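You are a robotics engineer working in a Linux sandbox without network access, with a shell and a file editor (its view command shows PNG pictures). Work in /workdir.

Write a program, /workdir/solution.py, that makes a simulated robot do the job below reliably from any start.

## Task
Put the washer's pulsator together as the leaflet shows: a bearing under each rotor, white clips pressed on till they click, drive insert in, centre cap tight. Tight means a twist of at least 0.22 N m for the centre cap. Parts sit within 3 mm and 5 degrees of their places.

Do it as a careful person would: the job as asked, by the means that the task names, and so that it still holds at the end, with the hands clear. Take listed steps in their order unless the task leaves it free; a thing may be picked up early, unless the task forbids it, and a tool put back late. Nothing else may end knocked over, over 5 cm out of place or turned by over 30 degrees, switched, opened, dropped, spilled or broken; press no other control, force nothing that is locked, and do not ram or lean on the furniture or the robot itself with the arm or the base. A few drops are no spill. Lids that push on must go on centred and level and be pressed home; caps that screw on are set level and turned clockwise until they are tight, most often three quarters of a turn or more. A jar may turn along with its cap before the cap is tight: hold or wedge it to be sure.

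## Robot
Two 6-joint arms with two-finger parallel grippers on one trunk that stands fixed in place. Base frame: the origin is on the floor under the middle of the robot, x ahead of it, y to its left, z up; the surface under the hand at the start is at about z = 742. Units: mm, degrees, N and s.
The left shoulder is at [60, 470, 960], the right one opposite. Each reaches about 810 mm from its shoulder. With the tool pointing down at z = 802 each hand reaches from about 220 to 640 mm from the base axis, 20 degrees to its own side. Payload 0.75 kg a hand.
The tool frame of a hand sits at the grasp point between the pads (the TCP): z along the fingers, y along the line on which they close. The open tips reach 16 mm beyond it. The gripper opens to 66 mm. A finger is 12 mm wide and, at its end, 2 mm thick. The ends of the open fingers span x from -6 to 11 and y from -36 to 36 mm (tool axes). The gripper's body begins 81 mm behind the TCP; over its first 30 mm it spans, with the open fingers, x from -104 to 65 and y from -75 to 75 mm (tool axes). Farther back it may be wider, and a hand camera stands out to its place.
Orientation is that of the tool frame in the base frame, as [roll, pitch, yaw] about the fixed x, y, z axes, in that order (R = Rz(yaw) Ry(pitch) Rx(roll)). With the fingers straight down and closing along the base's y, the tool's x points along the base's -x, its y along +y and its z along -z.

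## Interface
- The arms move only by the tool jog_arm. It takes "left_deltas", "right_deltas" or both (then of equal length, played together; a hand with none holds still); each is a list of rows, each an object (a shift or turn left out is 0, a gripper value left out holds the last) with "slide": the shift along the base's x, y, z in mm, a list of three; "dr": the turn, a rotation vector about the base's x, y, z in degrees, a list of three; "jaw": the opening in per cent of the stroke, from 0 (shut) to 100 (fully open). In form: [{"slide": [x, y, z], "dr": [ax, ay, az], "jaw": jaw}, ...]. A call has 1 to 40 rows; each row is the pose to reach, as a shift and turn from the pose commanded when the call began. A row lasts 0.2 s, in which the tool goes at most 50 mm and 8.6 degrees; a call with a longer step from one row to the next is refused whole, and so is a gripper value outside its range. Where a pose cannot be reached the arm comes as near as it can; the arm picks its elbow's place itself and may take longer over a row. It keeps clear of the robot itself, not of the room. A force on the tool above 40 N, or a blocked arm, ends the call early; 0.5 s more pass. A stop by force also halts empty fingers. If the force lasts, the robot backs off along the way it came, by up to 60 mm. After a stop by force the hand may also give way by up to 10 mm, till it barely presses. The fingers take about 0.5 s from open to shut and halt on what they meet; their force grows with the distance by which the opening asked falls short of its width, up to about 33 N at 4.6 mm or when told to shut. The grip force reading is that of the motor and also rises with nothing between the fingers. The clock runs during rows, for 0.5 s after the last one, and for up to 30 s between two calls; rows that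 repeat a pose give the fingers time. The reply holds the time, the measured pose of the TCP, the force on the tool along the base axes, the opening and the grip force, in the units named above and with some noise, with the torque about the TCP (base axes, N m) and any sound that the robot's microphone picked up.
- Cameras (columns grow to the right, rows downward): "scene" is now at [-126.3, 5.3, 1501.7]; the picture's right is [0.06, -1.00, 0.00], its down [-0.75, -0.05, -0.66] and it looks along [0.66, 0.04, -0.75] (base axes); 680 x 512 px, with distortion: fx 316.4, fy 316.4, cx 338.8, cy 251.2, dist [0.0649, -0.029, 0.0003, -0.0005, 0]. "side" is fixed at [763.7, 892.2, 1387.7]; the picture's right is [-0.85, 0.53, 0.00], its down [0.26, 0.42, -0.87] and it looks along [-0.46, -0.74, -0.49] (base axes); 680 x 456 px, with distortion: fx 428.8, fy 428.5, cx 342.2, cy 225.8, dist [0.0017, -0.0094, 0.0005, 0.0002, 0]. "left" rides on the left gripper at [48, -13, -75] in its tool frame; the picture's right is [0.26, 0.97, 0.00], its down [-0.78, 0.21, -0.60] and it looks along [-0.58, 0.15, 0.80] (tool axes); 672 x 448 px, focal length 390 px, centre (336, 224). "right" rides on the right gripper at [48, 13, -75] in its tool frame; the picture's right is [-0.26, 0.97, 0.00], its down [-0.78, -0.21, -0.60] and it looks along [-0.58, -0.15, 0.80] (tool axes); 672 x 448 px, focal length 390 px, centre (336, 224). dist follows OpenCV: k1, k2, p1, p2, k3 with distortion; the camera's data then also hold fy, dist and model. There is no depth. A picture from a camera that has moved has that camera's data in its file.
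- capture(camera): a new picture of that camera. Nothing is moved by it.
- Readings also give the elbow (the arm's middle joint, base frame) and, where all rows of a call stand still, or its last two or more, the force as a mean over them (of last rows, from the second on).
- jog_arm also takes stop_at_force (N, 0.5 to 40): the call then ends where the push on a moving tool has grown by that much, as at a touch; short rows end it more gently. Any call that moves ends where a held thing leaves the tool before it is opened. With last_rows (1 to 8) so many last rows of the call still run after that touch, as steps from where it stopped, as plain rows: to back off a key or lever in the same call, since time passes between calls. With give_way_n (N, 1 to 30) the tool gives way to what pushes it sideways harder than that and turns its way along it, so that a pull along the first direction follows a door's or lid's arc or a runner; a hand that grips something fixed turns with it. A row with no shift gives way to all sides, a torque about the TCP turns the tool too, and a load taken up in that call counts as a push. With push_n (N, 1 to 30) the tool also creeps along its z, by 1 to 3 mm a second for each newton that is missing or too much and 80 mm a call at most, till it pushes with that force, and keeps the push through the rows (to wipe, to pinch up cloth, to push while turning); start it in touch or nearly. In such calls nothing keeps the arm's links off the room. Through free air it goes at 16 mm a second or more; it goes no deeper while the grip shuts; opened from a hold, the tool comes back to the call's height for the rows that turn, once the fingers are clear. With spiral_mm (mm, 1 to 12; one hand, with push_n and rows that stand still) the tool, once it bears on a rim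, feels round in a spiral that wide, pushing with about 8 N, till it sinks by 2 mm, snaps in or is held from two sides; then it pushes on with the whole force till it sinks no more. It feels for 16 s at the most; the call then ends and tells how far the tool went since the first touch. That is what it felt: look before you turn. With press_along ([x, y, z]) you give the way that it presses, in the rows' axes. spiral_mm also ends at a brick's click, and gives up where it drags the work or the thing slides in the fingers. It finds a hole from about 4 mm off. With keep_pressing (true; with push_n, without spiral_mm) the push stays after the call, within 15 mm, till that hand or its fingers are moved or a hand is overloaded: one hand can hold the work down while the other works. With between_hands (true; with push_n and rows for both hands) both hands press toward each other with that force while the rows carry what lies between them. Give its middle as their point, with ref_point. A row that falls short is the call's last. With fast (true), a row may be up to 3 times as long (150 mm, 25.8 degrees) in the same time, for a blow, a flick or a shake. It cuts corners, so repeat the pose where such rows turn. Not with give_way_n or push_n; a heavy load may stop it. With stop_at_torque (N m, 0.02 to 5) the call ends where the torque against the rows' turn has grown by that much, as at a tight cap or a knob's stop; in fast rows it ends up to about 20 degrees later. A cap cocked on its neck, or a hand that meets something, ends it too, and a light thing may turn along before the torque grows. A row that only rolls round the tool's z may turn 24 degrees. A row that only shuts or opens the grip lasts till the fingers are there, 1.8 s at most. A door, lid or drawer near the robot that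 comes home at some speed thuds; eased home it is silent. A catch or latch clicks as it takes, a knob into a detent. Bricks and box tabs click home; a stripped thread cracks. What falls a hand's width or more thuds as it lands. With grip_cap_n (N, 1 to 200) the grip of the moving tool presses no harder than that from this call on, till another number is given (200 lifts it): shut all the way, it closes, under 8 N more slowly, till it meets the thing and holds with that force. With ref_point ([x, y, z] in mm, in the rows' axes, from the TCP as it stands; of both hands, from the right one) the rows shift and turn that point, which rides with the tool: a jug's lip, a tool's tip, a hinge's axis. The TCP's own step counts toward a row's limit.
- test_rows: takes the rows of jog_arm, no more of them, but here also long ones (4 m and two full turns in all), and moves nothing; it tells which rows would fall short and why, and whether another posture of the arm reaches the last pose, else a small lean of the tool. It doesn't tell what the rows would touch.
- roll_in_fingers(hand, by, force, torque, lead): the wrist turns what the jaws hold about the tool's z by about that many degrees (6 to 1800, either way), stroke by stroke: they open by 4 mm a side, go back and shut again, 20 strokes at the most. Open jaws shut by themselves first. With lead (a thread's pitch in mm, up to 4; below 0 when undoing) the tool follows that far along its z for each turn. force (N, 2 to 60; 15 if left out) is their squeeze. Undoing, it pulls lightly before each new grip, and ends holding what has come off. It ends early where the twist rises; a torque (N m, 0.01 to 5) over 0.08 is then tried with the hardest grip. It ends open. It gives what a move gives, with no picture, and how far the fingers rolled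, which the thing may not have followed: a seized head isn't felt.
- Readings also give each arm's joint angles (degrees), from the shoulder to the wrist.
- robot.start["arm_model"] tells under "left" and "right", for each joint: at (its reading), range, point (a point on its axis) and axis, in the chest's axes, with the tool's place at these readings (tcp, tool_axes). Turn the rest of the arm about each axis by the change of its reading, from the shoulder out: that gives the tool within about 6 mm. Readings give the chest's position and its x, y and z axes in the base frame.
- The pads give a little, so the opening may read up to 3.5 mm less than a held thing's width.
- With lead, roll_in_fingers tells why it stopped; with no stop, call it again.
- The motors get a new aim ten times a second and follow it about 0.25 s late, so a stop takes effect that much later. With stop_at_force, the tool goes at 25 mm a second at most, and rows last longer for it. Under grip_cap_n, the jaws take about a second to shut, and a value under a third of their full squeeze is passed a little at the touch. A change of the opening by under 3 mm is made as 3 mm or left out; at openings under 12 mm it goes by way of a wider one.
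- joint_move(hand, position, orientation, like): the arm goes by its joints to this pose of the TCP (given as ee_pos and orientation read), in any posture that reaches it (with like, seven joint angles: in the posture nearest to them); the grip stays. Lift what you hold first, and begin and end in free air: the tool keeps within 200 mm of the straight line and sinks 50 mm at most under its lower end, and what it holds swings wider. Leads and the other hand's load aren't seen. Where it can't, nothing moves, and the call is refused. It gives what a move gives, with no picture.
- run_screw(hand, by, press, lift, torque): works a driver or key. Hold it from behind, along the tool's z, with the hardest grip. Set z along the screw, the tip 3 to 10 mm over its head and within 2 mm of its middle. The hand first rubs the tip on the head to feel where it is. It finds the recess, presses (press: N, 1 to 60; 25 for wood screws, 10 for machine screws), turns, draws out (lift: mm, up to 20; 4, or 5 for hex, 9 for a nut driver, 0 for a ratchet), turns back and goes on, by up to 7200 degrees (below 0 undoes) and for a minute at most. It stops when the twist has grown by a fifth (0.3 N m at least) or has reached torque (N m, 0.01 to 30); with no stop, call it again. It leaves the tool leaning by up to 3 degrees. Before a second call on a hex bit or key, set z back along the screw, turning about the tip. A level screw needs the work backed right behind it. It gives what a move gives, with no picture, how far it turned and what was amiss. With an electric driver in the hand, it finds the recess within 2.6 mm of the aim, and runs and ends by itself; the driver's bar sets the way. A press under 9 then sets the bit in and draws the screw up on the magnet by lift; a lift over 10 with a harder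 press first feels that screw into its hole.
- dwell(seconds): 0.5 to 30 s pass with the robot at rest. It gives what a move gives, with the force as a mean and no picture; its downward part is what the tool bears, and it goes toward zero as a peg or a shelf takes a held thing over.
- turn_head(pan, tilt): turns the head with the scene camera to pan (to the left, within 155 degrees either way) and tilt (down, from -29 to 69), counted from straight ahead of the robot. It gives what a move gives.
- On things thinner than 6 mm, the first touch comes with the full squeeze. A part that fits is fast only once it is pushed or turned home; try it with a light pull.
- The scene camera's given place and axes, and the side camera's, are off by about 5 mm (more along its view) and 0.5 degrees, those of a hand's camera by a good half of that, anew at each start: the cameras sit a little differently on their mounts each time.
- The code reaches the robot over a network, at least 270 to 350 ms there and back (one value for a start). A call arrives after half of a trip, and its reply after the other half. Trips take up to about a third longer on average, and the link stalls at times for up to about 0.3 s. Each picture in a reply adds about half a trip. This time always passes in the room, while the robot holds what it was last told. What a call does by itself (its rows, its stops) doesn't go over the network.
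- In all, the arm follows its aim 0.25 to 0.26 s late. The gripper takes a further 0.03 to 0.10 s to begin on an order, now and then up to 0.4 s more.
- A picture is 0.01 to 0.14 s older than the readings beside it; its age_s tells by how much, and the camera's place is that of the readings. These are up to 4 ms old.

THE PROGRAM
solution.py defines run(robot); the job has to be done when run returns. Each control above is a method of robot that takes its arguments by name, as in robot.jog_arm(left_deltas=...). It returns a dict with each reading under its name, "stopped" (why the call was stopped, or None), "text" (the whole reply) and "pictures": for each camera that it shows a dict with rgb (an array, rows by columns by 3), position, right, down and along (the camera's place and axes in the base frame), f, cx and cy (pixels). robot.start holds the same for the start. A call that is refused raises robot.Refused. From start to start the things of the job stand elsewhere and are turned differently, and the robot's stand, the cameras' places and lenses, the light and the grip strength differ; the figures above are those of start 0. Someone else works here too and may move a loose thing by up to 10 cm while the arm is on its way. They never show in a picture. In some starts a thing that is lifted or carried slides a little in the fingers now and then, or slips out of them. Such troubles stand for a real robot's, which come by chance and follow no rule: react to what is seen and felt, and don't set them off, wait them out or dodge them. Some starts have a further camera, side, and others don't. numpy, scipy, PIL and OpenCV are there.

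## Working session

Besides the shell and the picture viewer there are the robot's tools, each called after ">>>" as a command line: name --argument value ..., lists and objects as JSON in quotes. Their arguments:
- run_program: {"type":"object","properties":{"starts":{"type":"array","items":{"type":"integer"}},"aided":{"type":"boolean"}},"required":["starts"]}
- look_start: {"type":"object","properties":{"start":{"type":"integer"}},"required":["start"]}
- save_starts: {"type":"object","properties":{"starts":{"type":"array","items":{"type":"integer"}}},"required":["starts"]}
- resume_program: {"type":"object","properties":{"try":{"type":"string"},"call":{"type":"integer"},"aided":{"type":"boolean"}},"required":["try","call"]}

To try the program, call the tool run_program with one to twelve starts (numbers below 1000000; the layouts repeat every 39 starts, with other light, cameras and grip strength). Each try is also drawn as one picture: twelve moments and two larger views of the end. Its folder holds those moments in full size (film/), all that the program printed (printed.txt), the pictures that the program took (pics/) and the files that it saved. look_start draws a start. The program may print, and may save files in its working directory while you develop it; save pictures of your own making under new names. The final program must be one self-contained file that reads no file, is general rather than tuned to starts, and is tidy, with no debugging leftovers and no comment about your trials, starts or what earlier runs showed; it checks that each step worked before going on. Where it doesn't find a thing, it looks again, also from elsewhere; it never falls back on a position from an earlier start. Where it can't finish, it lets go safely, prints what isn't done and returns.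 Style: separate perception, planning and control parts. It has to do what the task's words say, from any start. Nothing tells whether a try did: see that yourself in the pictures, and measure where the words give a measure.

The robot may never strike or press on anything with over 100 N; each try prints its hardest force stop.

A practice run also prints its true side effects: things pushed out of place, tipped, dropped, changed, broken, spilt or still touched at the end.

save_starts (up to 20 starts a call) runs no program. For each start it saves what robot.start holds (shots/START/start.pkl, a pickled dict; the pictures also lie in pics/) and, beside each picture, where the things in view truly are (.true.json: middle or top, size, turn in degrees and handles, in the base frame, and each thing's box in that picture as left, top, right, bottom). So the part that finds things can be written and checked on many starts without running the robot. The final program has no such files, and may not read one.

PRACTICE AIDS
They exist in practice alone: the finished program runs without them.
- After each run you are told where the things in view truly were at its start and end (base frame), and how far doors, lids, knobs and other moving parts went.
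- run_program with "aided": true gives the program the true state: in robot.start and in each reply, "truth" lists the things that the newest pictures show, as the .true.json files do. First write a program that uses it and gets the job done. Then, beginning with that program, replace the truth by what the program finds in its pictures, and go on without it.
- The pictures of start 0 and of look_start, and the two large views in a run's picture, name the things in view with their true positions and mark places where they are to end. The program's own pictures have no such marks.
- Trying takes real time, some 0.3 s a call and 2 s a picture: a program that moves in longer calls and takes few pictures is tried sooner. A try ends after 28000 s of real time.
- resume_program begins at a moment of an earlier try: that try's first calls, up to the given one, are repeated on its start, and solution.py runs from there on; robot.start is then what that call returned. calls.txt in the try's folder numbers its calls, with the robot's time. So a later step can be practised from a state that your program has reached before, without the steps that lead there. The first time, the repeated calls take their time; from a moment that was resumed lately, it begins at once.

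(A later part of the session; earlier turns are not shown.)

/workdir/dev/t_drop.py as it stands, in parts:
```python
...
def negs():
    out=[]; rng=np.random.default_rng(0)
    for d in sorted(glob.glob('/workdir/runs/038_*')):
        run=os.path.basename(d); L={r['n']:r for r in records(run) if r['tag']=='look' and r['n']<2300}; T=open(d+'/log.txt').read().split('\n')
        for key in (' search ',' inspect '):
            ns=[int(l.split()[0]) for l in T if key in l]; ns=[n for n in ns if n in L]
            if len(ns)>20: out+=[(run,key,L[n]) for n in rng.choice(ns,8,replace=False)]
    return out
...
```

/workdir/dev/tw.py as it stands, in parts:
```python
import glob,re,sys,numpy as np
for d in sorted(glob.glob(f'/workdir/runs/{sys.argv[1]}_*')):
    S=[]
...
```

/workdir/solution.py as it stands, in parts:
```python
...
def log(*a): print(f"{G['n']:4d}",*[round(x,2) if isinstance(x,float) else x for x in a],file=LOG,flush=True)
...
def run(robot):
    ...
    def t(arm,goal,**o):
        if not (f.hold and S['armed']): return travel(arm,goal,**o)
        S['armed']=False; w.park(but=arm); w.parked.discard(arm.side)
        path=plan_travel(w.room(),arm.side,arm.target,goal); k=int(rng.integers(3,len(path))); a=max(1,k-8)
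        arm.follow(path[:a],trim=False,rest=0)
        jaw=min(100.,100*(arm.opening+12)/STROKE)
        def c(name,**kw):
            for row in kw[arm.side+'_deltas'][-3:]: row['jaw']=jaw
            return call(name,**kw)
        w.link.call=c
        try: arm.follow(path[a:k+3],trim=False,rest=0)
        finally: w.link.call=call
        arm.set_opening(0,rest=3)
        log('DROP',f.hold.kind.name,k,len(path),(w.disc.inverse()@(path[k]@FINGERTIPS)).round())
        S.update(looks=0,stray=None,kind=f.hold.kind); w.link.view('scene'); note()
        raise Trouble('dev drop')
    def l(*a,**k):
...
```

```bash
cd /workdir && cp dev/solution_037.py solution.py && cat > dev/dres.py <<'E'
"""dres.py RUN: short summary of a drop test."""
import sys,glob,re,collections
for d in sorted(glob.glob(f'/workdir/runs/{sys.argv[1]}_*')):
    L=[re.sub(' +',' ',l).strip() for l in open(d+'/log.txt')]; land=''; out=[]; T=collections.defaultdict(list)
    for l in L:
        n=l.split()[0] if l else ''
        if ' DROP ' in l: land=n+' unseen'
        elif 'LANDED' in l: land=n+' '+re.sub(r' \[[\d., -]*\] reach',' reach',l[l.index('['):])
        elif 'LOST' in l or 'FATAL' in l: out.append(f'   {n} {l[l.index("TROUBLE")+8:][:60]} <- {land}')
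        elif 'TROUBLE' in l and 'dev drop' not in l: T[re.sub(r'stopped in row.*?: ','',l[l.index('TROUBLE')+12:])[:42]].append(n)
    print(d[-3:],'drops',sum(' DROP ' in l for l in L),'calls',L[-1].split()[0],'; '.join(f'{k}:{",".join(v[:4])}' for k,v in T.items())); print(*out,sep='\n',end='\n' if out else '')
E
python3 dev/dres.py 039
```

```text
120 drops 10 calls 1692 clip is no longer where it was:99; left arm stopped: the force on the tool pa:718
   1153 LOST right bearing DEV too many looks <- 1044 [244. 848. -26.] tilt 90 reach 770
   1677 LOST right clip no clip was found within reach <- 1553 [-173. -279. -29.] tilt 90 reach 331
243 drops 11 calls 1283 
244 drops 11 calls 1355 
247 drops 11 calls 1284 
   462 LOST centre cap no centre cap was found within reach <- 250 [ 174. -124. -17.] tilt 158 reach 766
250 drops 11 calls 1669 fingers did not close on the bearing:889
   720 LOST left bearing DEV too many looks <- 614 [-39. 145. -14.] tilt 90 reach 482
   1303 LOST right rotor DEV too many looks <- 1196 [61. 0. 28.] tilt 88 reach 612
251 drops 10 calls 2111 drive insert is no longer where it was:115,137,159,181; left arm stopped: the held thing left the :640,970; left arm stopped: the force on the tool pa:746,1393,1452,1527; clip is no longer where it was:1877,1892,2029
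   295 LOST drive insert the drive insert could not be fitted <- 94 [-32. 61. 9.] tilt 90 reach 591
252 drops 10 calls 2305 right arm stopped: the held thing left the:159; fingers did not close on the centre cap:289; centre cap is no longer where it was:576,751,1098,1291
   1443 LOST centre cap the centre cap could not be fitted <- 245 [ -25. -158. 0.] tilt 133 reach 547
   2300 LOST left clip DEV CAP <- 2278 [ -79. -198. -20.] tilt 0 reach 485
254 drops 11 calls 1369 
255 drops 11 calls 1165 
256 drops 11 calls 1449 
257 drops 11 calls 1391 left arm stopped: the force on the tool pa:759; fingers did not close on the rotor:898; left arm stopped: the held thing left the :899
259 drops 11 calls 1268 
   756 LOST right bearing DEV too many looks <- 652 [19. 35. 9.] tilt 17 reach 561
```

```bash
cd /workdir && ls && wc -l src/*.py && ls dev | head -80
```

```text
__pycache__
dev
pics
runs
shots
solution.py
src
start0
tmp
  178 src/00_head.py
  188 src/10_camera.py
  139 src/15_outline.py
   61 src/20_calib.py
   78 src/25_parts.py
  164 src/30_find.py
  387 src/40_plan.py
  189 src/60_arm.py
  163 src/70_work.py
  386 src/80_fit.py
 1933 total
an5.py
brief.sh
build.sh
cal0.py
common.py
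crop0.py
crop1.py
dims.py
dots0.py
dots1.py
dots2.py
dres.py
drops.py
ds.py
ed.py
fing0.py
fits.py
kin.py
layouts.py
load.py
mosaic.py
nosight.py
plot.py
pr.sh
rd.py
reach.py
res.py
seen.py
seg.sh
solution_037.py
src_038
t78.py
t_clip.py
t_close.py
t_dir.py
t_drop.py
t_fing.py
t_fing2.py
t_fing3.py
t_flip.py
t_gate.py
t_hand.py
t_land.py
t_one.py
t_plan.py
t_plan2.py
t_spot.py
t_surv.py
t_tilt.py
tab.py
top.py
truth.py
tw.py
x1.py
x10.py
x11.py
x12.py
x13.py
x14.py
x15.py
x16.py
x17.py
x2.py
x3.py
x4.py
x5.py
x6.py
x7.py
x8.py
x9.py
x_drop.py
xhead.py
xlib.py
xpick.py
```

```bash
cd /workdir && cat src/00_head.py src/10_camera.py src/15_outline.py
```

```text
"""Assembles a washer's pulsator in the leaflet's order: insert, cap, bearings, rotors, clips.

Units are mm, degrees and N. The file has four parts: geometry, perception, planning, control.
"""
from contextlib import suppress
from dataclasses import dataclass, replace
from functools import cached_property
from itertools import product

import cv2
import numpy as np
from scipy import ndimage
from scipy.optimize import least_squares
from scipy.spatial import ConvexHull, cKDTree

# ======================================================================================
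# Geometry
# ======================================================================================

X, Y, Z = np.eye(3)


def norm(v):
    return float(np.linalg.norm(v))


def unit(v):
    return np.asarray(v, float) / max(norm(v), 1e-12)


def rot(vector):
    """Rotation matrix of a rotation vector."""
    return cv2.Rodrigues(np.radians(np.asarray(vector, float)))[0]


def rotvec(matrix):
    """Rotation vector of a rotation matrix."""
    skew = np.array([matrix[2, 1] - matrix[1, 2], matrix[0, 2] - matrix[2, 0], matrix[1, 0] - matrix[0, 1]])
    if np.trace(matrix) < -0.99:
        return np.degrees(cv2.Rodrigues(matrix)[0].ravel())
    return unit(skew) * np.degrees(np.arctan2(norm(skew), np.trace(matrix) - 1))


def angle_between(a, b):
    return float(np.degrees(np.arctan2(norm(np.cross(a, b)), np.dot(a, b))))


def swing(a, b):
    """The smallest rotation that takes direction a to direction b."""
    axis = np.cross(a, b)
    return rot((unit(axis) if norm(axis) > 1e-9 else X) * angle_between(a, b))


def heading(v):
    return float(np.degrees(np.arctan2(v[1], v[0])))


def wrap(angle, period=360.0):
    return (angle + period / 2) % period - period / 2


def circle(radius, z, count=48, first=0.0):
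    a = np.radians(first) + np.arange(count) * 2 * np.pi / count
    return np.column_stack([radius * np.cos(a), radius * np.sin(a), np.full(count, float(z))])


class Pose:
    """A rigid frame: origin p and axes R (columns)."""

    def __init__(self, p=(0, 0, 0), R=None):
        self.p = np.array(p, float)
        self.R = np.eye(3) if R is None else R

    def __matmul__(self, other):
        if isinstance(other, Pose):
            return Pose(self.p + self.R @ other.p, self.R @ other.R)
        return np.asarray(other, float) @ self.R.T + self.p

    @property
    def axis(self):
        return self.R[:, 2]

    def inverse(self):
        return Pose(-self.R.T @ self.p, self.R.T)

    def shifted(self, shift):
        return Pose(self.p + shift, self.R)

    def turned(self, R, about):
        return Pose(about + R @ (self.p - about), R @ self.R)

    def spun(self, angle):
        """Turned about its own axis."""
        return Pose(self.p, self.R @ rot(Z * angle))

    def toward(self, other, share):
        return Pose(self.p + share * (other.p - self.p), rot(share * rotvec(other.R @ self.R.T)) @ self.R)

    def gap_to(self, other):
        """Distance and angle to another pose."""
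        return norm(other.p - self.p), norm(rotvec(other.R @ self.R.T))


# The arms: waist, shoulder, elbow, forearm roll, wrist pitch and tool roll.
SIDES = ("left", "right")
SHOULDER = {"left": np.array([60.0, 470.0, 960.0]), "right": np.array([60.0, -470.0, 960.0])}
UPPER_ARM, UPPER_ARM_CRANK, FOREARM, HAND = 305.7, 11.31, 299.9, 199.8
STROKE = 66.0
FINGERTIPS = np.array([3.4, 0.0, 16.0])


def finger_section(back):
    """Bounds of a finger that far behind its tip: least and greatest x, inner and outer y beyond the opening."""
    return -1.5 - 0.357 * back, 8.3 + 0.204 * back, 0.098 * back, 2.1 + 0.433 * back


def outside_finger(points, finger, opening):
    """How far points of the tool's frame lie outside each of the five faces of a finger (1 or -1)."""
    back = FINGERTIPS[2] - points[..., 2]
    x, y = points[..., 0], finger * points[..., 1] - opening / 2
    low, high, inner, outer = finger_section(back)
    return np.stack([-back, low - x, x - high, inner - y, y - outer], -1)


def forward(side, q, with_jacobian=False):
    """Tool pose at joint angles q; the Jacobian is per radian."""
    waist = rot(Z * q[0])
    elbow = SHOULDER[side] + waist @ rot(Y * (q[1] + UPPER_ARM_CRANK))[:, 2] * UPPER_ARM
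    forearm = waist @ rot(Y * (q[1] + q[2]))
    wrist = elbow + forearm[:, 2] * FOREARM
    hand = forearm @ rot(Z * q[3]) @ rot(Y * q[4])
    tool = Pose(wrist + hand[:, 2] * HAND, hand @ rot(Z * q[5]))
    if not with_jacobian:
        return tool
    axes = np.array([Z, waist[:, 1], waist[:, 1], forearm[:, 2], hand[:, 1], hand[:, 2]])
    pivots = np.array([SHOULDER[side], SHOULDER[side], elbow, wrist, wrist, wrist])
    return tool, np.vstack([np.cross(axes, tool.p - pivots).T, axes.T])


def stretch(side, tool):
    """Distance from the shoulder to the wrist."""
    return norm(tool.p - tool.axis * HAND - SHOULDER[side])


def inverse(side, tool):
    """Joint angles for a tool pose, elbow up; beyond the reach, those of the stretched arm."""
    wrist = tool.p - tool.axis * HAND - SHOULDER[side]
    span = max(10.0, min(norm(wrist), UPPER_ARM + FOREARM - 1e-3))
    slope = angle_between(Z, wrist)
    upper = np.degrees(np.arccos((UPPER_ARM ** 2 + span ** 2 - FOREARM ** 2) / (2 * UPPER_ARM * span)))
    lower = np.degrees(np.arccos((FOREARM ** 2 + span ** 2 - UPPER_ARM ** 2) / (2 * FOREARM * span)))
    m = (rot(Z * heading(wrist)) @ rot(Y * (slope + lower))).T @ tool.R
    return np.array([heading(wrist), slope - upper - UPPER_ARM_CRANK, upper + lower + UPPER_ARM_CRANK,
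                     heading(m[:, 2]), angle_between(Z, m[:, 2]), heading([-m[2, 0], m[2, 1]])])


def hand_axes(facing, lean):
    """Tool axes with the fingers closing level: the camera faces that way, and the fingers lean out that way."""
    return rot(Z * facing) @ rot(Y * (180 - lean))


# The disc's frame: origin in the middle of its dotted face, x through a peg.
DISC_RADIUS = 140.0
BOARD_TOP, BENCH_TOP = -28.0, -40.0
BOARD_HALF = np.array([160.0, 420.0])
BOARD_PINS = np.array([(x, 215.0, BOARD_TOP) for x in (-100.0, -10.0, 80.0)])
PEGS = circle(88.0, 0.0, 3)
PEG_SHOULDER, PEG_TOP = 30.0, 36.0
HUB_RADIUS, HUB_TOP = 21.0, 12.7
RIBS = np.array([rot(Z * angle) @ (x, y, np.interp(x, (38, 115, 135), (6, 23, 14)))
                 for angle in (60, 180, 300) for x in range(38, 136, 4) for y in (-4, 4)])


def ground_level(points, margin=0.0):
    """Height of bench, board, disc or hub under points of the disc's frame."""
    radius = np.hypot(points[..., 0], points[..., 1]) - margin
    level = np.where((np.abs(points[..., :2]) < BOARD_HALF + margin).all(-1), BOARD_TOP, BENCH_TOP)
    return np.where(radius < DISC_RADIUS, HUB_TOP * (radius < HUB_RADIUS), level)


# ======================================================================================
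# Perception
# ======================================================================================

class View:
    """A picture with the pose of its camera (axes: right, down, along); for a hand's, also of tool and fingers."""

    def __init__(self, picture, pose=None, tool=None, opening=None):
        self.picture, self.tool, self.opening = picture, tool, opening
        self.rgb = picture["rgb"]
        if pose is None:
            u, _, vt = np.linalg.svd(np.column_stack([picture[k] for k in ("right", "down", "along")]))
            pose = Pose(picture["position"], u @ vt)
        self.pose = pose
        self.focal = np.array([picture["f"], picture.get("fy", picture["f"])], float)
        self.centre = np.array([picture["cx"], picture["cy"]], float) - 0.5
        self.bulge = tuple(picture.get("dist", (0.0, 0.0)))[:2]

    def at(self, pose):
        return View(self.picture, pose)

    def project(self, points):
        local = (points - self.pose.p) @ self.pose.R
        u = local[..., :2] / np.maximum(local[..., 2:], 1.0)
        if any(self.bulge):
            r2 = np.minimum((u ** 2).sum(-1, keepdims=True), 2.6)
            u = u * (1 + self.bulge[0] * r2 + self.bulge[1] * r2 ** 2)
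        return u * self.focal + self.centre

    def rays(self, pixels):
        """Lines of sight through pixels of a picture without distortion."""
        u = (np.asarray(pixels, float) - self.centre) / self.focal
        return np.concatenate([u, np.ones_like(u[..., :1])], -1) @ self.pose.R.T

    def on_level(self, pixels, z):
        rays = self.rays(pixels)
        return self.pose.p + rays * (z - self.pose.p[2]) / np.minimum(rays[..., 2:], -1e-3)

    def inside(self, pixels, margin=0.0):
        return ((pixels >= margin) & (pixels <= np.array(self.rgb.shape[1::-1]) - 1 - margin)).all(-1)

    def shows(self, points):
        """Which points lie in the picture and not behind a finger."""
        shown = self.inside(self.project(points), 3.0)
        if self.tool is None:
            return shown
        eye, local = self.tool.inverse() @ self.pose.p, self.tool.inverse() @ points
        for finger in (1, -1):
            near, far = (outside_finger(end, finger, self.opening) - 0.6 for end in (eye, local))
            crossing = near / (near - far + 1e-9)
            enters = np.where(near > far, crossing, 0).max(-1)
            leaves = np.where(near > far, 1, crossing).min(-1)
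            shown &= enters >= leaves
        return shown

    @cached_property
    def tones(self):
        """Lightness and two colour differences on a logarithmic scale."""
        logs = np.log(cv2.GaussianBlur(self.rgb.astype(np.float32), (0, 0), 0.8) + 25)
        return logs @ np.float32([[0.33, 0.6, -0.5], [0.34, 0, 1], [0.33, -0.6, -0.5]])

    @cached_property
    def edges(self):
        """Sharp edges as vectors up to length one, pointing at twice the angle of the edge's normal."""
        fine = self.tones - cv2.GaussianBlur(self.tones, (0, 0), 4)
        gx, gy, fx, fy = (cv2.Sobel(image, -1, i, 1 - i, scale=1 / 8) for image in (self.tones, fine) for i in (1, 0))
        power = np.maximum((gx * fx + gy * fy).sum(2), 0)
        scale = power / (power + 0.016 ** 2) / ((gx * gx + gy * gy).sum(2) + 1e-9)
        return np.dstack([(gx * gx - gy * gy).sum(2), 2 * (gx * gy).sum(2)]) * scale[..., None]


def sample(image, pixels):
    """The image's values on a two-dimensional array of pixel positions."""
    pixels = np.clip(pixels, -1e4, 1e4).astype(np.float32)
    return cv2.remap(image, pixels, None, cv2.INTER_LINEAR, borderMode=cv2.BORDER_REPLICATE)


def disk(diameter):
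    return cv2.getStructuringElement(cv2.MORPH_ELLIPSE, (int(diameter) | 1,) * 2)


# ---- The disc ------------------------------------------------------------------------

def dot_pattern():
    """The drain holes in the disc's face: eight rings, left blank around the ribs and pegs."""
    dots = np.vstack([circle(46 + 11.5 * ring, 0.0, count, 60.0)
                      for ring, count in enumerate((24, 30, 39, 45, 51, 57, 63, 72))])
    off_rib = np.radians(wrap(np.degrees(np.arctan2(dots[:, 1], dots[:, 0])) - 60, 120))
    from_rib = np.hypot(dots[:, 0], dots[:, 1]) * np.abs(np.sin(off_rib))
    return dots[(from_rib > 17) & (cKDTree(PEGS).query(dots)[0] > 38)]


DOTS = dot_pattern()
DOT_TREE = cKDTree(DOTS)


def spot_disc(view, height):
    """Rough pose of the disc in an overview, as a white round on an oblong of wood; or None."""
    cell = 5.0
    gx, gy = np.meshgrid(np.arange(0, 1100, cell), np.arange(-1000, 1000, cell), indexing="ij")
    pixels = view.project(np.dstack([gx, gy, np.full_like(gx, height)]))
    top = sample(view.rgb, pixels).astype(np.float32) * view.inside(pixels)[..., None]
    warmth = (top[..., 0] - top[..., 2]) / (top.max(2) + 20)
    wood = np.clip((warmth - 0.14) / 0.12, 0, 1) * (top[..., 0] > 110)
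    white = (1 - wood) * np.clip((top.min(2) - 110) / 70, 0, 1)
    face = disk(2 * DISC_RADIUS / cell).astype(np.float32)
    whiteness = cv2.filter2D(white, -1, face / face.sum())
    kx, ky = np.mgrid[-95:96, -95:96] * cell
    best = (0.0, None)
    for yaw in np.arange(-60, 60, 1.5):
        local = np.dstack([kx, ky]) @ rot(Z * yaw)[:2, :2]
        beyond = (np.abs(local) - BOARD_HALF * 0.96).max(2)
        middle = np.hypot(kx, ky) < DISC_RADIUS
        board = (beyond < 0) & ~middle
        kernel = (board - 0.5 * ((beyond > 10) & (beyond < 40)) - 2.0 * middle) / board.sum()
        score = cv2.filter2D(wood, -1, kernel.astype(np.float32)) * whiteness
        at = np.unravel_index(score.argmax(), score.shape)
        if score[at] > best[0]:
            best = (score[at], Pose([gx[at], gy[at], height], rot(Z * yaw)))
    return best[1] if best[0] > 0.2 else None


def find_dots(rgb):
    """Middles of small dark spots on a light ground."""
    grey = cv2.GaussianBlur(rgb.astype(np.float32).mean(2), (0, 0), 0.8)
    ground = cv2.morphologyEx(grey, cv2.MORPH_CLOSE, np.ones((21, 21), np.uint8))
    depth = (1 - grey / np.maximum(ground, 1)) * (ground > 70)
    found = np.empty((0, 2))
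    for level in (0.3, 0.14):
        count, labels, boxes, _ = cv2.connectedComponentsWithStats((depth > level).astype(np.uint8))
        x, y, w, h, area = boxes.T
        keep = np.flatnonzero((area >= 4) & (np.maximum(w, h) <= 24) & (area >= 0.5 * w * h) & (x > 1) & (y > 1)
                              & (x + w < rgb.shape[1] - 1) & (y + h < rgb.shape[0] - 1))
        if len(keep):
            new = np.array(ndimage.center_of_mass(depth - level + 0.02, labels, keep))[:, ::-1]
            found = np.vstack([found, new[cKDTree(found).query(new)[0] > 4] if len(found) else new])
    return found


def _camera_from_dots(view, pixels, dots, guess, doubt):
    """Gauss-Newton steps for the camera's pose, drawn lightly toward the guess."""
    pose, u = view.pose, (pixels - view.centre) / view.focal
    pull = np.diag(np.repeat([1 / doubt, 300 / doubt], 3) ** 2) * (0.5 / view.focal[0]) ** 2
    for _ in range(2):
        local = pose.inverse() @ dots
        x, y, w, o = local[:, 0] / local[:, 2], local[:, 1] / local[:, 2], 1 / local[:, 2], np.zeros(len(dots))
        jac = np.vstack([np.column_stack([-w, o, x * w, x * y, -1 - x * x, y]),
                         np.column_stack([o, -w, y * w, 1 + y * y, -x * y, -x])])
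        back = pose.inverse() @ guess
        step = np.linalg.solve(jac.T @ jac + pull, jac.T @ np.r_[u[:, 0] - x, u[:, 1] - y]
                               + pull @ np.r_[back.p, np.radians(rotvec(back.R))])
        pose = pose @ Pose(step[:3], rot(np.degrees(step[3:])))
    return view.at(pose)


def camera_over_disc(view, disc, doubt):
    """The hand camera's pose in the disc's frame, from the dots; or None.

    doubt (mm) is how far the disc may appear from where the view's pose would put it.
    """
    guess = view.at(disc.inverse() @ view.pose)
    pixels = find_dots(view.rgb)
    pixels = pixels[np.linalg.norm(guess.on_level(pixels, 0.0), axis=1) < DISC_RADIUS + doubt]
    if len(pixels) < 12:
        return None
    flat = guess.on_level(pixels, 0.0)
    irregular = np.abs(cKDTree(flat).query(flat, 4)[0][:, 1:] - 11.8).max(1)
    fits = []
    for seed in np.argsort(irregular + np.linalg.norm(flat - guess.pose.p, axis=1) / 100)[:12:3]:
        spread = np.linalg.norm(flat - flat[seed], axis=1)
        for match in DOT_TREE.query_ball_point(flat[seed], doubt):
            fit = guess.at(guess.pose.shifted(DOTS[match] - flat[seed]))
            for radius, slack in ((26, 3), (40, 3), (60, 3), (100, 3), (160, 2.5), (400, 2), (400, 1), (400, 0.5)):
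                miss, nearest = DOT_TREE.query(fit.on_level(pixels, 0.0))
                good = (miss < slack) & (spread < radius)
                if good.sum() < 4:
                    break
                fit = _camera_from_dots(fit, pixels[good], DOTS[nearest[good]], guess.pose, doubt / 2)
            else:
                fits.append((int(good.sum()) + 3 * (fit.pose.gap_to(guess.pose)[0] < 5), fit.pose))
    if not fits:
        return None
    count, pose = max(fits, key=lambda fit: fit[0])
    rival = max((n for n, other in fits if pose.gap_to(other)[0] > 4), default=0)
    lead = 1.0 if pose.gap_to(guess.pose)[0] < 5 else 1.3
    return pose if count >= max(14, lead * rival, 0.3 * len(pixels)) else None


# ---- Outlines ------------------------------------------------------------------------

def straight_edge(a, b, faces=(None, None), sharp=True, spacing=2.5):
    """Short pieces of an edge, each a row: middle, run, the normals of its two faces, and whether it is sharp."""
    count = max(1, round(norm(b - a) / spacing))
    normals = [np.zeros(3) if face is None else face for face in faces]
    return [np.r_[a + (i + 0.5) / count * (b - a), (b - a) / count, normals[0], normals[1], sharp]
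            for i in range(count)]


def turned_edges(profile, creases, sides=36):
    """Edges of a solid turned from a profile of (radius, z); those not named as creases show only in silhouette."""
    rings = np.array([circle(radius, z, sides) for radius, z in profile])
    ahead = np.roll(rings, -1, 1)
    faces = np.cross(ahead[:-1] - rings[1:], ahead[1:] - rings[:-1])
    faces = np.concatenate([[np.tile(-Z, (sides, 1))], faces / np.linalg.norm(faces, axis=2, keepdims=True),
                            [np.tile(Z, (sides, 1))]])
    pieces = []
    for i, k in np.ndindex(len(rings), sides):
        pieces += straight_edge(rings[i, k], ahead[i, k], faces[i:i + 2, k], i in creases)
        if i:
            pieces += straight_edge(rings[i - 1, k], rings[i, k], faces[i, [k - 1, k]], sides <= 6)
    return pieces


def hole_edge(radius, z, face):
    rim = circle(radius, z, 20)
    return [piece for k in range(20) for piece in straight_edge(rim[k - 1], rim[k], (face, face))]


class Outline:
    """The edges of a solid, to be matched with pictures."""

    def __init__(self, pieces, plate=None):
        """plate: radius and z of a round plate that hides the edges behind it."""
        self.pieces, self.plate = np.array(pieces), plate
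        self.points, self.runs, self.face_a, self.face_b, sharp = np.split(self.pieces, [3, 6, 9, 12], 1)
        self.sharp = sharp[:, 0] > 0

    def above(self, level):
        return Outline(self.pieces[self.points[:, 2] > level])

    def trace(self, view, pose):
        """The pieces that a view shows: their points, pixels, normals in the picture and lengths in pixels."""
        sight = pose.inverse() @ view.pose.p - self.points
        a, b = (sight * self.face_a).sum(1) >= 0, (sight * self.face_b).sum(1) >= 0
        facing = (a != b) | (a & self.sharp)
        if self.plate:
            share = (self.plate[1] - self.points[:, 2:]) / (sight[:, 2:] + 1e-9)
            facing &= (share[:, 0] <= 0) | (np.linalg.norm((self.points + share * sight)[:, :2], axis=1) > self.plate[0])
        points, runs = pose @ self.points[facing], self.runs[facing] @ pose.R.T
        shown = view.shows(points)
        pixels = view.project(points[shown])
        along = view.project(points[shown] + runs[shown]) - pixels
        lengths = np.linalg.norm(along, axis=1) + 1e-9
        return points[shown], pixels, along[:, ::-1] * (1, -1) / lengths[:, None], lengths

    def _scores(self, view, pose, shifts, edges):
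        """How well each piece lies on an edge for each shift in the picture; its doubled normal; and its length."""
        _, pixels, normals, lengths = self.trace(view, pose)
        if len(pixels) < 6:
            return np.zeros((len(shifts), 1)), np.zeros((1, 2)), np.ones(1)
        doubled = np.column_stack([normals[:, 0] ** 2 - normals[:, 1] ** 2, 2 * normals.prod(1)])
        return (sample(edges, np.asarray(shifts)[:, None] + pixels) * doubled).sum(2), doubled, lengths

    def match(self, view, pose, shifts=((0.0, 0.0),), edges=None):
        """For each shift in the picture, the share of the outline that lies on edges."""
        scores, _, lengths = self._scores(view, pose, shifts, view.edges if edges is None else edges)
        return scores @ lengths / lengths.sum()

    def weakest_match(self, view, pose):
        """The match of the pieces that run one way, for the worst way; straight edges alone leave it low."""
        scores, doubled, lengths = self._scores(view, pose, [(0.0, 0.0)], view.edges)
        weights = lengths * np.maximum(circle(1, 0, 8)[:, :2] @ doubled.T, 1e-3)
        return float((weights @ scores[0] / weights.sum(1)).min())

    def slide(self, view, poses, reach, keep_height=False):
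        """Each pose moved across the view, by up to reach (mm), to its best match; the best comes first."""
        scale = view.focal[0] / (view.pose.inverse() @ poses[0].p)[2]
        blur = max(1.0, 0.6 * scale)
        edges = cv2.GaussianBlur(view.edges, (0, 0), blur)
        steps = np.arange(-reach * scale, reach * scale + 1, 1.4 * blur)
        shifts = np.dstack(np.meshgrid(steps, steps)).reshape(-1, 2)
        found = []
        for pose in poses:
            scores = self.match(view, pose, shifts, edges)
            moved = pose.p + view.pose.R[:, :2] @ shifts[scores.argmax()] / scale
            if keep_height:
                moved = view.on_level(view.project(moved), pose.p[2])
            found.append((scores.max(), Pose(moved, pose.R)))
        return [pose for _, pose in sorted(found, key=lambda item: -item[0])]

    def _pulls(self, view, pose, reach):
        """For each piece: how it moves with the pose, how far off the nearest edge lies, and its weight."""
        points, pixels, normals, lengths = self.trace(view, pose)
        if not len(points):
            return np.empty((0, 8))
        steps = np.arange(-reach - 1, reach + 1.1, 0.25)
        tones = sample(view.tones, pixels[:, None] + normals[:, None] * steps[:, None])
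        slope = ndimage.gaussian_filter1d(np.linalg.norm(tones[:, 6:] - tones[:, :-6], axis=2) / 1.5, 1.5)
        middle, steps = slope[:, 1:-1], steps[4:-4]
        merit = ((middle > slope[:, :-2]) & (middle >= slope[:, 2:])) * middle ** 2 / (middle ** 2 + 0.035 ** 2)
        best = (merit * (1 - 0.4 * (steps / reach) ** 2)).argmax(1)
        moves = np.column_stack([((view.project(points + 0.1 * e) - pixels) * normals).sum(1) * 10 for e in np.eye(3)])
        return np.column_stack([moves, np.radians(np.cross(points - pose.p, moves)), steps[best],
                                merit[np.arange(len(best)), best] * np.minimum(lengths / 8, 1)])

    def fit(self, views, pose, expected, spread, axes=np.eye(3), reaches=(7, 5, 3, 2)):
        """Draws a pose onto the edges. spread: how far it may be from the expected one, along and about the axes."""
        frame = np.kron(np.eye(2), axes)
        hold = frame @ np.diag(1 / np.square(spread)) @ frame.T
        for reach in reaches:
            pulls = np.vstack([self._pulls(view, pose, reach) for view in views])
            jac, miss, step = pulls[:, :6], pulls[:, 6], np.zeros(6)
            back = hold @ np.r_[expected.p - pose.p, rotvec(expected.R @ pose.R.T)]
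            for slack in (reach, reach / 2, reach / 4):
                weighted = jac.T * pulls[:, 7] / (1 + ((miss - jac @ step) / slack) ** 2)
                step = np.linalg.solve(weighted @ jac + hold, weighted @ miss + back)
            pose = Pose(pose.p + step[:3], rot(step[3:]) @ pose.R)
        return pose


def find_fingertips(views):
    """Where the middle of the open fingertips lies in the camera's frame, from pictures with unlike backgrounds."""
    pieces = []
    for finger in (1, -1):
        def corner(back, x, y):
            bounds = finger_section(back)
            return np.array([bounds[x], finger * (views[0].opening / 2 + bounds[y]), FINGERTIPS[2] - back]) - FINGERTIPS
        pieces += (straight_edge(corner(0, 0, 2), corner(0, 1, 2), spacing=1.5)
                   + straight_edge(corner(1, 0, 2), corner(36, 0, 2)) + straight_edge(corner(1, 1, 3), corner(27, 1, 3)))
    fingers = Outline(pieces)
    blend = View({**views[0].picture, "rgb": np.mean([view.rgb for view in views], 0)}, Pose())
    expected = views[0].pose.inverse() @ views[0].tool @ Pose(FINGERTIPS)
    rough = fingers.slide(blend, [expected.shifted(Z * depth) for depth in range(-15, 16)], 12.0)[:4]
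    fits = [fingers.fit([blend], pose, expected, (5, 5, 5, 0.4, 0.4, 0.4)) for pose in rough]
    return max(fits, key=lambda pose: fingers.match(blend, pose)[0]).p
```

```bash
cd /workdir && cat src/20_calib.py src/25_parts.py src/30_find.py
```

```text
# ---- Calibration ---------------------------------------------------------------------

class ArmErrors:
    """How an arm differs from its readings: joint offsets, sag, and the camera's seat on its mount."""

    SPREAD = np.array([2, 1.5, 1.5, 3, 3, 3, 0.6, 0.4, 4, 4, 4, 0.3, 0.3, 0.3])

    def __init__(self, side, mount, values=None):
        self.side, self.given_mount = side, mount
        self.values = np.zeros(len(self.SPREAD)) if values is None else values
        self.mount = Pose(mount.p + self.values[8:11], rot(self.values[11:14]) @ mount.R)

    def offsets(self, q):
        upper, fore = np.sin(np.radians([q[1] + UPPER_ARM_CRANK, q[1] + q[2]]))
        hand = np.sin(np.radians(q[1] + q[2] + q[4] * np.cos(np.radians(q[3]))))
        loads = np.array([0.65 * upper + 0.35 * fore + 0.1 * hand, 0.8 * fore + 0.25 * hand]) - 0.7
        return self.values[:6] + np.r_[0, self.values[6:8] * loads, 0, 0, 0]

    def tool(self, q):
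        """Where the tool truly is at these readings."""
        return forward(self.side, q + self.offsets(q))

    def readings(self, tool):
        """The readings at which the tool truly has this pose."""
        q = inverse(self.side, tool)
        return q - self.offsets(q - self.values[:6])


class Calibration:
    """Estimates the disc's pose and both arms' errors from hand-camera sightings of the disc."""

    def __init__(self, mounts):
        self.errors = {side: ArmErrors(side, mounts[side]) for side in SIDES}
        self.sightings = []
        self.fingertips = {}
        self.rough_disc = self.disc = None

    def start_at(self, rough_disc):
        self.rough_disc = self.disc = rough_disc
        self.sightings = []

    def _unpack(self, x):
        disc = Pose(self.rough_disc.p + x[:3], rot(Z * x[3]) @ self.rough_disc.R)
        return disc, {side: ArmErrors(side, self.errors[side].given_mount, values)
                      for side, values in zip(SIDES, np.split(x[4:], 2))}

    def _misfit(self, x):
        disc, errors = self._unpack(x)
        terms = [x / np.r_[25, 25, 15, 4, ArmErrors.SPREAD, ArmErrors.SPREAD]]
        for side, q, camera in self.sightings:
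            seen = errors[side].tool(q) @ errors[side].mount @ camera.inverse()
            terms += [(seen.p - disc.p) / 0.6, rotvec(seen.R @ disc.R.T) / 0.12]
        terms += [(errors[side].mount @ seen - FINGERTIPS) / 0.12 for side, seen in self.fingertips.items()]
        return np.concatenate(terms)

    def solve(self):
        yaw = rotvec(self.disc.R @ self.rough_disc.R.T)[2]
        x = np.concatenate([self.disc.p - self.rough_disc.p, [yaw]] + [self.errors[side].values for side in SIDES])
        self.disc, self.errors = self._unpack(least_squares(self._misfit, x, loss="soft_l1", f_scale=3, max_nfev=15).x)


# ---- The parts -----------------------------------------------------------------------

@dataclass(frozen=True, eq=False)
class Kind:
    """A kind of part. Its frame lies in its middle, with z up as it is fitted."""

    name: str
    radius: float
    height: float
    grip_width: float
    grip_level: float       # where along z the fingertips take it
    press_opening: float    # at which the fingertips bear on its top
    tilts: tuple            # at which it may come to rest
    outline: Outline
    two_way: bool = False   # both ends are alike
    six_sided: bool = False
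    halfway: tuple = (90,)  # tilts at which it is let go while it is being turned over

    @cached_property
    def hull(self):
        """Points on its rims."""
        return np.vstack([circle(self.radius, -self.height / 2, 24), circle(self.radius, -3.0, 24),
                          circle(self.grip_width / 2, self.height / 2, 24)])

    def rest_height(self, tilt):
        """Height of its middle over the ground that it lies on."""
        return -(self.hull @ rot(Y * tilt).T)[:, 2].min() - 1.5 * (self.six_sided and tilt == 90)


INSERT = Kind("drive insert", 11.0, 28.0, 19.0, 7.0, 11.0, (0, 30, 60, 90), Outline(
    turned_edges([(9.6, -14), (11, -12.4), (11, 12.4), (9.6, 14)], (0, 1, 2, 3), sides=6)
    + hole_edge(5.1, 14, Z) + hole_edge(5.1, -14, -Z)), two_way=True, six_sided=True)
CAP = Kind("centre cap", 27.0, 31.0, 54.0, 0.0, 20.0, (0, 12, 21, 30, 90, 165, 180), Outline(
    turned_edges([(27, -15.5), (27, 11.2), (26.1, 14.5)], (0, 1, 2)) + hole_edge(22.5, -15.5, -Z)))
BEARING = Kind("bearing", 13.0, 8.0, 26.0, -1.0, 15.5, (0, 22, 45, 90), Outline(
    turned_edges([(12.2, -4), (13, -3.2), (13, 3.2), (12.2, 4)], (0, 3)) + hole_edge(6.3, 4, Z) + hole_edge(5.5, 3.2, Z)
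    + hole_edge(6.3, -4, -Z) + hole_edge(5.5, -3.2, -Z)), two_way=True)
ROTOR = Kind("rotor", 28.0, 22.0, 22.0, 3.0, 13.0, (0, 20, 40, 143, 180), Outline(
    turned_edges([(28, -11), (28, -8.8)], ()) + turned_edges([(11, -3), (11, 10.5)], (1,))[36:]
    + hole_edge(5.55, 10.5, Z) + hole_edge(5.7, -11, -Z), plate=(26, -10)), halfway=(143, 55))
CLIP_HOLE = hole_edge(3.75, -6.5, -Z)
CLIP = Kind("clip", 10.0, 13.0, 20.0, -1.5, 5.0, (0, 45, 90, 135, 180), Outline(
    turned_edges([(10, -6.5), (10, 5.5), (9.75, 6.4)], (0, 2)) + CLIP_HOLE))
KINDS = (INSERT, CAP, BEARING, ROTOR, CLIP)
UPSIDE_DOWN = Pose(R=rot(Y * 180))


@dataclass(eq=False)
class Part:
    kind: Kind
    pose: Pose
    match: float = 1.0


@dataclass(frozen=True, eq=False)
class Seat:
    """A part's place on the disc. Its levels are those of the part's foot."""

    name: str
    kind: Kind
    place: np.ndarray
    mouth: float        # where it has to be centred
    entered: float      # below this it has found its way in
    resting: float      # how far it goes in by itself
    home: float

    def pose(self, level):
        return Pose(self.place + Z * (level + self.kind.height / 2))


SEATS = [Seat("drive insert", INSERT, np.zeros(3), HUB_TOP, 8.0, -0.5, -0.5),
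         Seat("centre cap", CAP, np.zeros(3), HUB_TOP, 10.2, 8.0, 1.0),
         *(Seat(f"{name} {kind.name}", kind, peg, *levels)
           for kind, *levels in ((BEARING, PEG_SHOULDER, 32.5, 29.0, -0.5), (ROTOR, PEG_SHOULDER, 24.0, 7.5, 8.0),
                                 (CLIP, PEG_TOP, 33.3, 31.0, 30.0))
           for name, peg in zip(("far", "left", "right"), PEGS))]


# ---- Loose parts ---------------------------------------------------------------------

TONES = {       # least and greatest lightness, warmth and greenness, as in View.tones
    INSERT: ((3.6, -0.15, -0.08), (6, 0.25, 0.1)), CLIP: ((4.75, -0.15, -0.08), (6, 0.16, 0.1)),
    CAP: ((3.6, -1.5, -0.3), (6, -0.2, 0.14)), ROTOR: ((3.6, -1.5, 0.05), (6, -0.06, 0.7)),
    BEARING: ((3.6, -0.05, -0.05), (6, 0.9, 0.3))}
LARGE, SMALL = (CAP, ROTOR), (INSERT, BEARING, CLIP)


def find_lumps(view, disc):
    """Points on bench, board and disc where a part may lie, each with the kinds that it may be of.

    Large parts show as patches of a cool colour, small ones as spots where edges run in all directions.
    """
    scale = view.focal[0] / (view.pose.p[2] - disc.p[2] + 15)

    def blurred(image, size):
        return cv2.GaussianBlur(image.astype(np.float32), (0, 0), size * scale)

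    cool = view.tones[..., 1] < -0.22
    edges = View({**view.picture, "rgb": cv2.medianBlur(view.rgb, int(7 * scale) | 1)}, view.pose).edges
    edges = edges * (blurred(cool, 3) < 0.1)[..., None]
    local, lumps = view.at(disc.inverse() @ view.pose), []
    for kinds, response, least in ((LARGE, blurred(cool, 14) - blurred(cool, 35), 0.25),
                                   (SMALL, blurred(np.linalg.norm(edges, axis=2), 8)
                                    - np.linalg.norm(blurred(edges, 8), axis=2), 0.08)):
        peaks = (response == ndimage.maximum_filter(response, int(20 * scale))) & (response > least)
        for pixel in np.argwhere(peaks)[:, ::-1]:
            point = local.on_level(pixel, 8.0)
            if ground_level(point) < 0:
                point = local.on_level(pixel, BOARD_TOP + 4)
            if -250 < point[0] < 250 and abs(point[1]) < 600 and view.shows(disc @ point):
                lumps.append((disc @ point, kinds))
    return lumps


def perch(kind, local):
    """How far over the ground a part may sit at a point of the disc's frame: on a pin's collar, or on a fitted part."""
    def near(places, distance):
        return np.linalg.norm((places - local)[:, :2], axis=1).min() < distance

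    return 4.0 * (kind is BEARING and near(BOARD_PINS, 18)) + 10.0 * (kind in (ROTOR, CLIP) and near(PEGS, 30))


def resting_poses(kind, tilt, view, point, disc):
    """Ways in which a part may lie at a tilt where a view shows a point."""
    local = disc.inverse() @ point
    levels = {*ground_level(local + circle(22, 0, 8)), ground_level(local) + perch(kind, local)}
    turn = 180 if kind.two_way and tilt == 90 else 360 if tilt % 180 else 60 if kind.six_sided else 1
    for level in [min(levels)] if tilt % 90 and tilt not in kind.halfway else levels:
        middle = view.on_level(view.project(point), disc.p[2] + level + kind.rest_height(tilt))
        for yaw in range(0, turn, 15 if turn < 360 or kind is CAP else 30):
            yield Pose(middle, rot(Z * yaw) @ rot(Y * tilt)).spun(30 * kind.six_sided)


def lies_level(pose):
    return abs(wrap(angle_between(pose.axis, Z), 90)) < 2


def clip_right_way_round(view, pose):
    """A clip's pose, turned over if need be: its outline is the same either way, but only its foot has a hole."""
    facing = pose.axis @ unit(view.pose.p - pose.p)
    foot_shown = pose if facing < 0 else pose @ UPSIDE_DOWN
    if abs(facing) < 0.4 or not view.shows(foot_shown @ (-Z * CLIP.height / 2)):
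        return pose
    hole = Outline(CLIP_HOLE).match(view, foot_shown, list(product((-1.5, 0, 1.5), repeat=2))).max()
    return foot_shown if hole > 0.35 else foot_shown @ UPSIDE_DOWN


def refit(kind, view, pose):
    """The part that matches a view best, near a resting pose."""
    tilt, height = (0.05, 1.5) if lies_level(pose) else (12, 3)
    turn = 15 if kind.six_sided or abs(pose.axis[2]) < 0.999 else 0.05
    scale = view.focal[0] / norm(pose.p - view.pose.p)
    reaches = np.maximum(2, np.array([0.24, 0.2, 0.14, 0.08, 0]) * min(kind.radius, 18) * scale)
    pose = kind.outline.fit([view], pose, pose, (20, 20, height, tilt, tilt, turn), reaches=reaches)
    if kind is CLIP:
        pose = clip_right_way_round(view, pose)
    return Part(kind, pose, float(kind.outline.match(view, pose)[0]))


def looks_right(part, view):
    """Whether a part is mostly in view, is outlined all round and has its kind's colour; a bearing must show its face."""
    kind, pose = part.kind, part.pose
    inner = pose @ (0.65 * kind.hull)
    if part.match < 0.5 or view.shows(pose @ kind.hull).mean() < 0.75 or not view.shows(inner).any():
        return False
    tones = np.median(sample(view.tones, view.project(inner[view.shows(inner)])[None])[0], 0)
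    edge_on = kind is BEARING and abs(pose.axis @ unit(pose.p - view.pose.p)) < 0.4
    return ((tones > TONES[kind][0]).all() and (tones < TONES[kind][1]).all() and not edge_on
            and kind.outline.weakest_match(view, pose) > 0.28)


def is_at_rest(part, disc):
    """Whether a part lies on what is under it."""
    local = disc.inverse() @ part.pose
    hull, doubt = local @ part.kind.hull, 3 + 0.03 * abs(local.p[1])
    sunk = (ground_level(hull, -3 - doubt) - hull[:, 2]).max()
    foot = hull[hull[:, 2] < hull[:, 2].min() + 2].mean(0)
    afloat = foot[2] - ground_level(foot, doubt) - perch(part.kind, local.p)
    in_rib = part.kind in SMALL and np.linalg.norm((RIBS - local.p)[:, :2], axis=1).min() < 5
    return max(sunk, afloat) < 7 and not in_rib


def recognise(view, point, disc, kinds):
    """The part that explains the most edges near a point; or None."""
    def merit(part):
        length = part.kind.outline.trace(view, part.pose)[3].sum() * norm(part.pose.p - view.pose.p)
        return (part.match + 0.05 * lies_level(part.pose) - 0.35) * length ** 0.8

    parts = []
    for kind in kinds:
        for tilt in kind.tilts:
            poses = list(resting_poses(kind, tilt, view, point, disc))
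            poses = kind.outline.slide(view, poses, max(14.0, 0.85 * kind.radius), keep_height=True)
            parts += [refit(kind, view, pose) for pose in poses[:2 if tilt % 90 else 3]]
    return max((part for part in parts if looks_right(part, view) and is_at_rest(part, disc)), key=merit, default=None)


def same_sighting(part, other):
    """Whether two views clearly show the same part lying the same way."""
    alike = part.pose.axis @ other.pose.axis
    return (other.kind is part.kind and norm(other.pose.p - part.pose.p) < 10 and other.match + part.match > 1.15
            and (abs(alike) if part.kind in SMALL else alike) > 0.94)


def find_again(part, view, reach):
    """A part as a new view shows it, lying the same way within reach (mm) of its known place; or None."""
    slid = part.kind.outline.slide(view, [part.pose], reach, keep_height=True)[0]
    found = max((refit(part.kind, view, pose) for pose in (part.pose, slid)), key=lambda fit: fit.match)
    log('again', found.pose.p - part.pose.p, rotvec(found.pose.R @ part.pose.R.T), found.match)  #dev
    dump(tag='fit', kind=part.kind.name, pose=found.pose, what='again')  #dev
    return found if found.match > 0.5 and found.pose.axis @ part.pose.axis > 0 else None


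def find_in_fingers(kind, view, held):
    """A part's pose in the tool's frame, after it may have slid or swung from the pose in which it was held."""
    expected, outline = view.tool @ held, kind.outline
    kept = outline.fit([view], expected, expected, (1.5, 1.5, 0.15, 0.1, 0.1, 2), expected.R)
    swung = [expected.turned(rot(view.tool.R[:, 1] * angle), view.tool @ FINGERTIPS).spun(spin)
             for angle in range(-40, 41, 10) for spin in (range(-20, 31, 10) if kind.six_sided else [0])]
    moved = max((outline.fit([view], pose, pose, (3, 1.5, 3, 1, 5, 1), view.tool.R)
                 for pose in [kept] + outline.slide(view, swung, 7.0)[:3]), key=lambda pose: outline.match(view, pose)[0])
    pose = moved if outline.match(view, moved)[0] > outline.match(view, kept)[0] + 0.08 else kept
    log_hand(kind, view, expected, kept, moved, pose is moved)  #dev
    return view.tool.inverse() @ pose


def find_on_seat(seat, view, disc):
    """The level at which a slanted view shows a part on its seat, straight or cocked; or None."""
    outline = seat.kind.outline.above(1.0 if seat.kind is INSERT else -np.inf)
    for cocks, play in (([Z * 0], 0.1), (circle(12, 0, 8), 1.0)):
        poses = [disc @ seat.pose(level) @ Pose(R=rot(cock))
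                 for level in np.arange(seat.home - 3 + 4 * play, seat.mouth + 9, 0.25 + play / 2) for cock in cocks]
        rough = max(poses, key=lambda pose: outline.match(view, pose)[0])
        pose = outline.fit([view], rough, rough, (play, play, 3, 4 * play, 4 * play, 1))
        level, match = (disc.inverse() @ pose.p)[2] - seat.kind.height / 2, outline.match(view, pose)[0]
        log('on seat', seat.name, level, match, round(angle_between(pose.axis, Z)), 'TRUE', true_on(seat))  #dev
        dump(tag='fit', kind=seat.kind.name, pose=pose, what='seat', disc=disc, seat=seat.name)  #dev
        if match > 0.45 + 0.1 * play:
            return level
    return None
```

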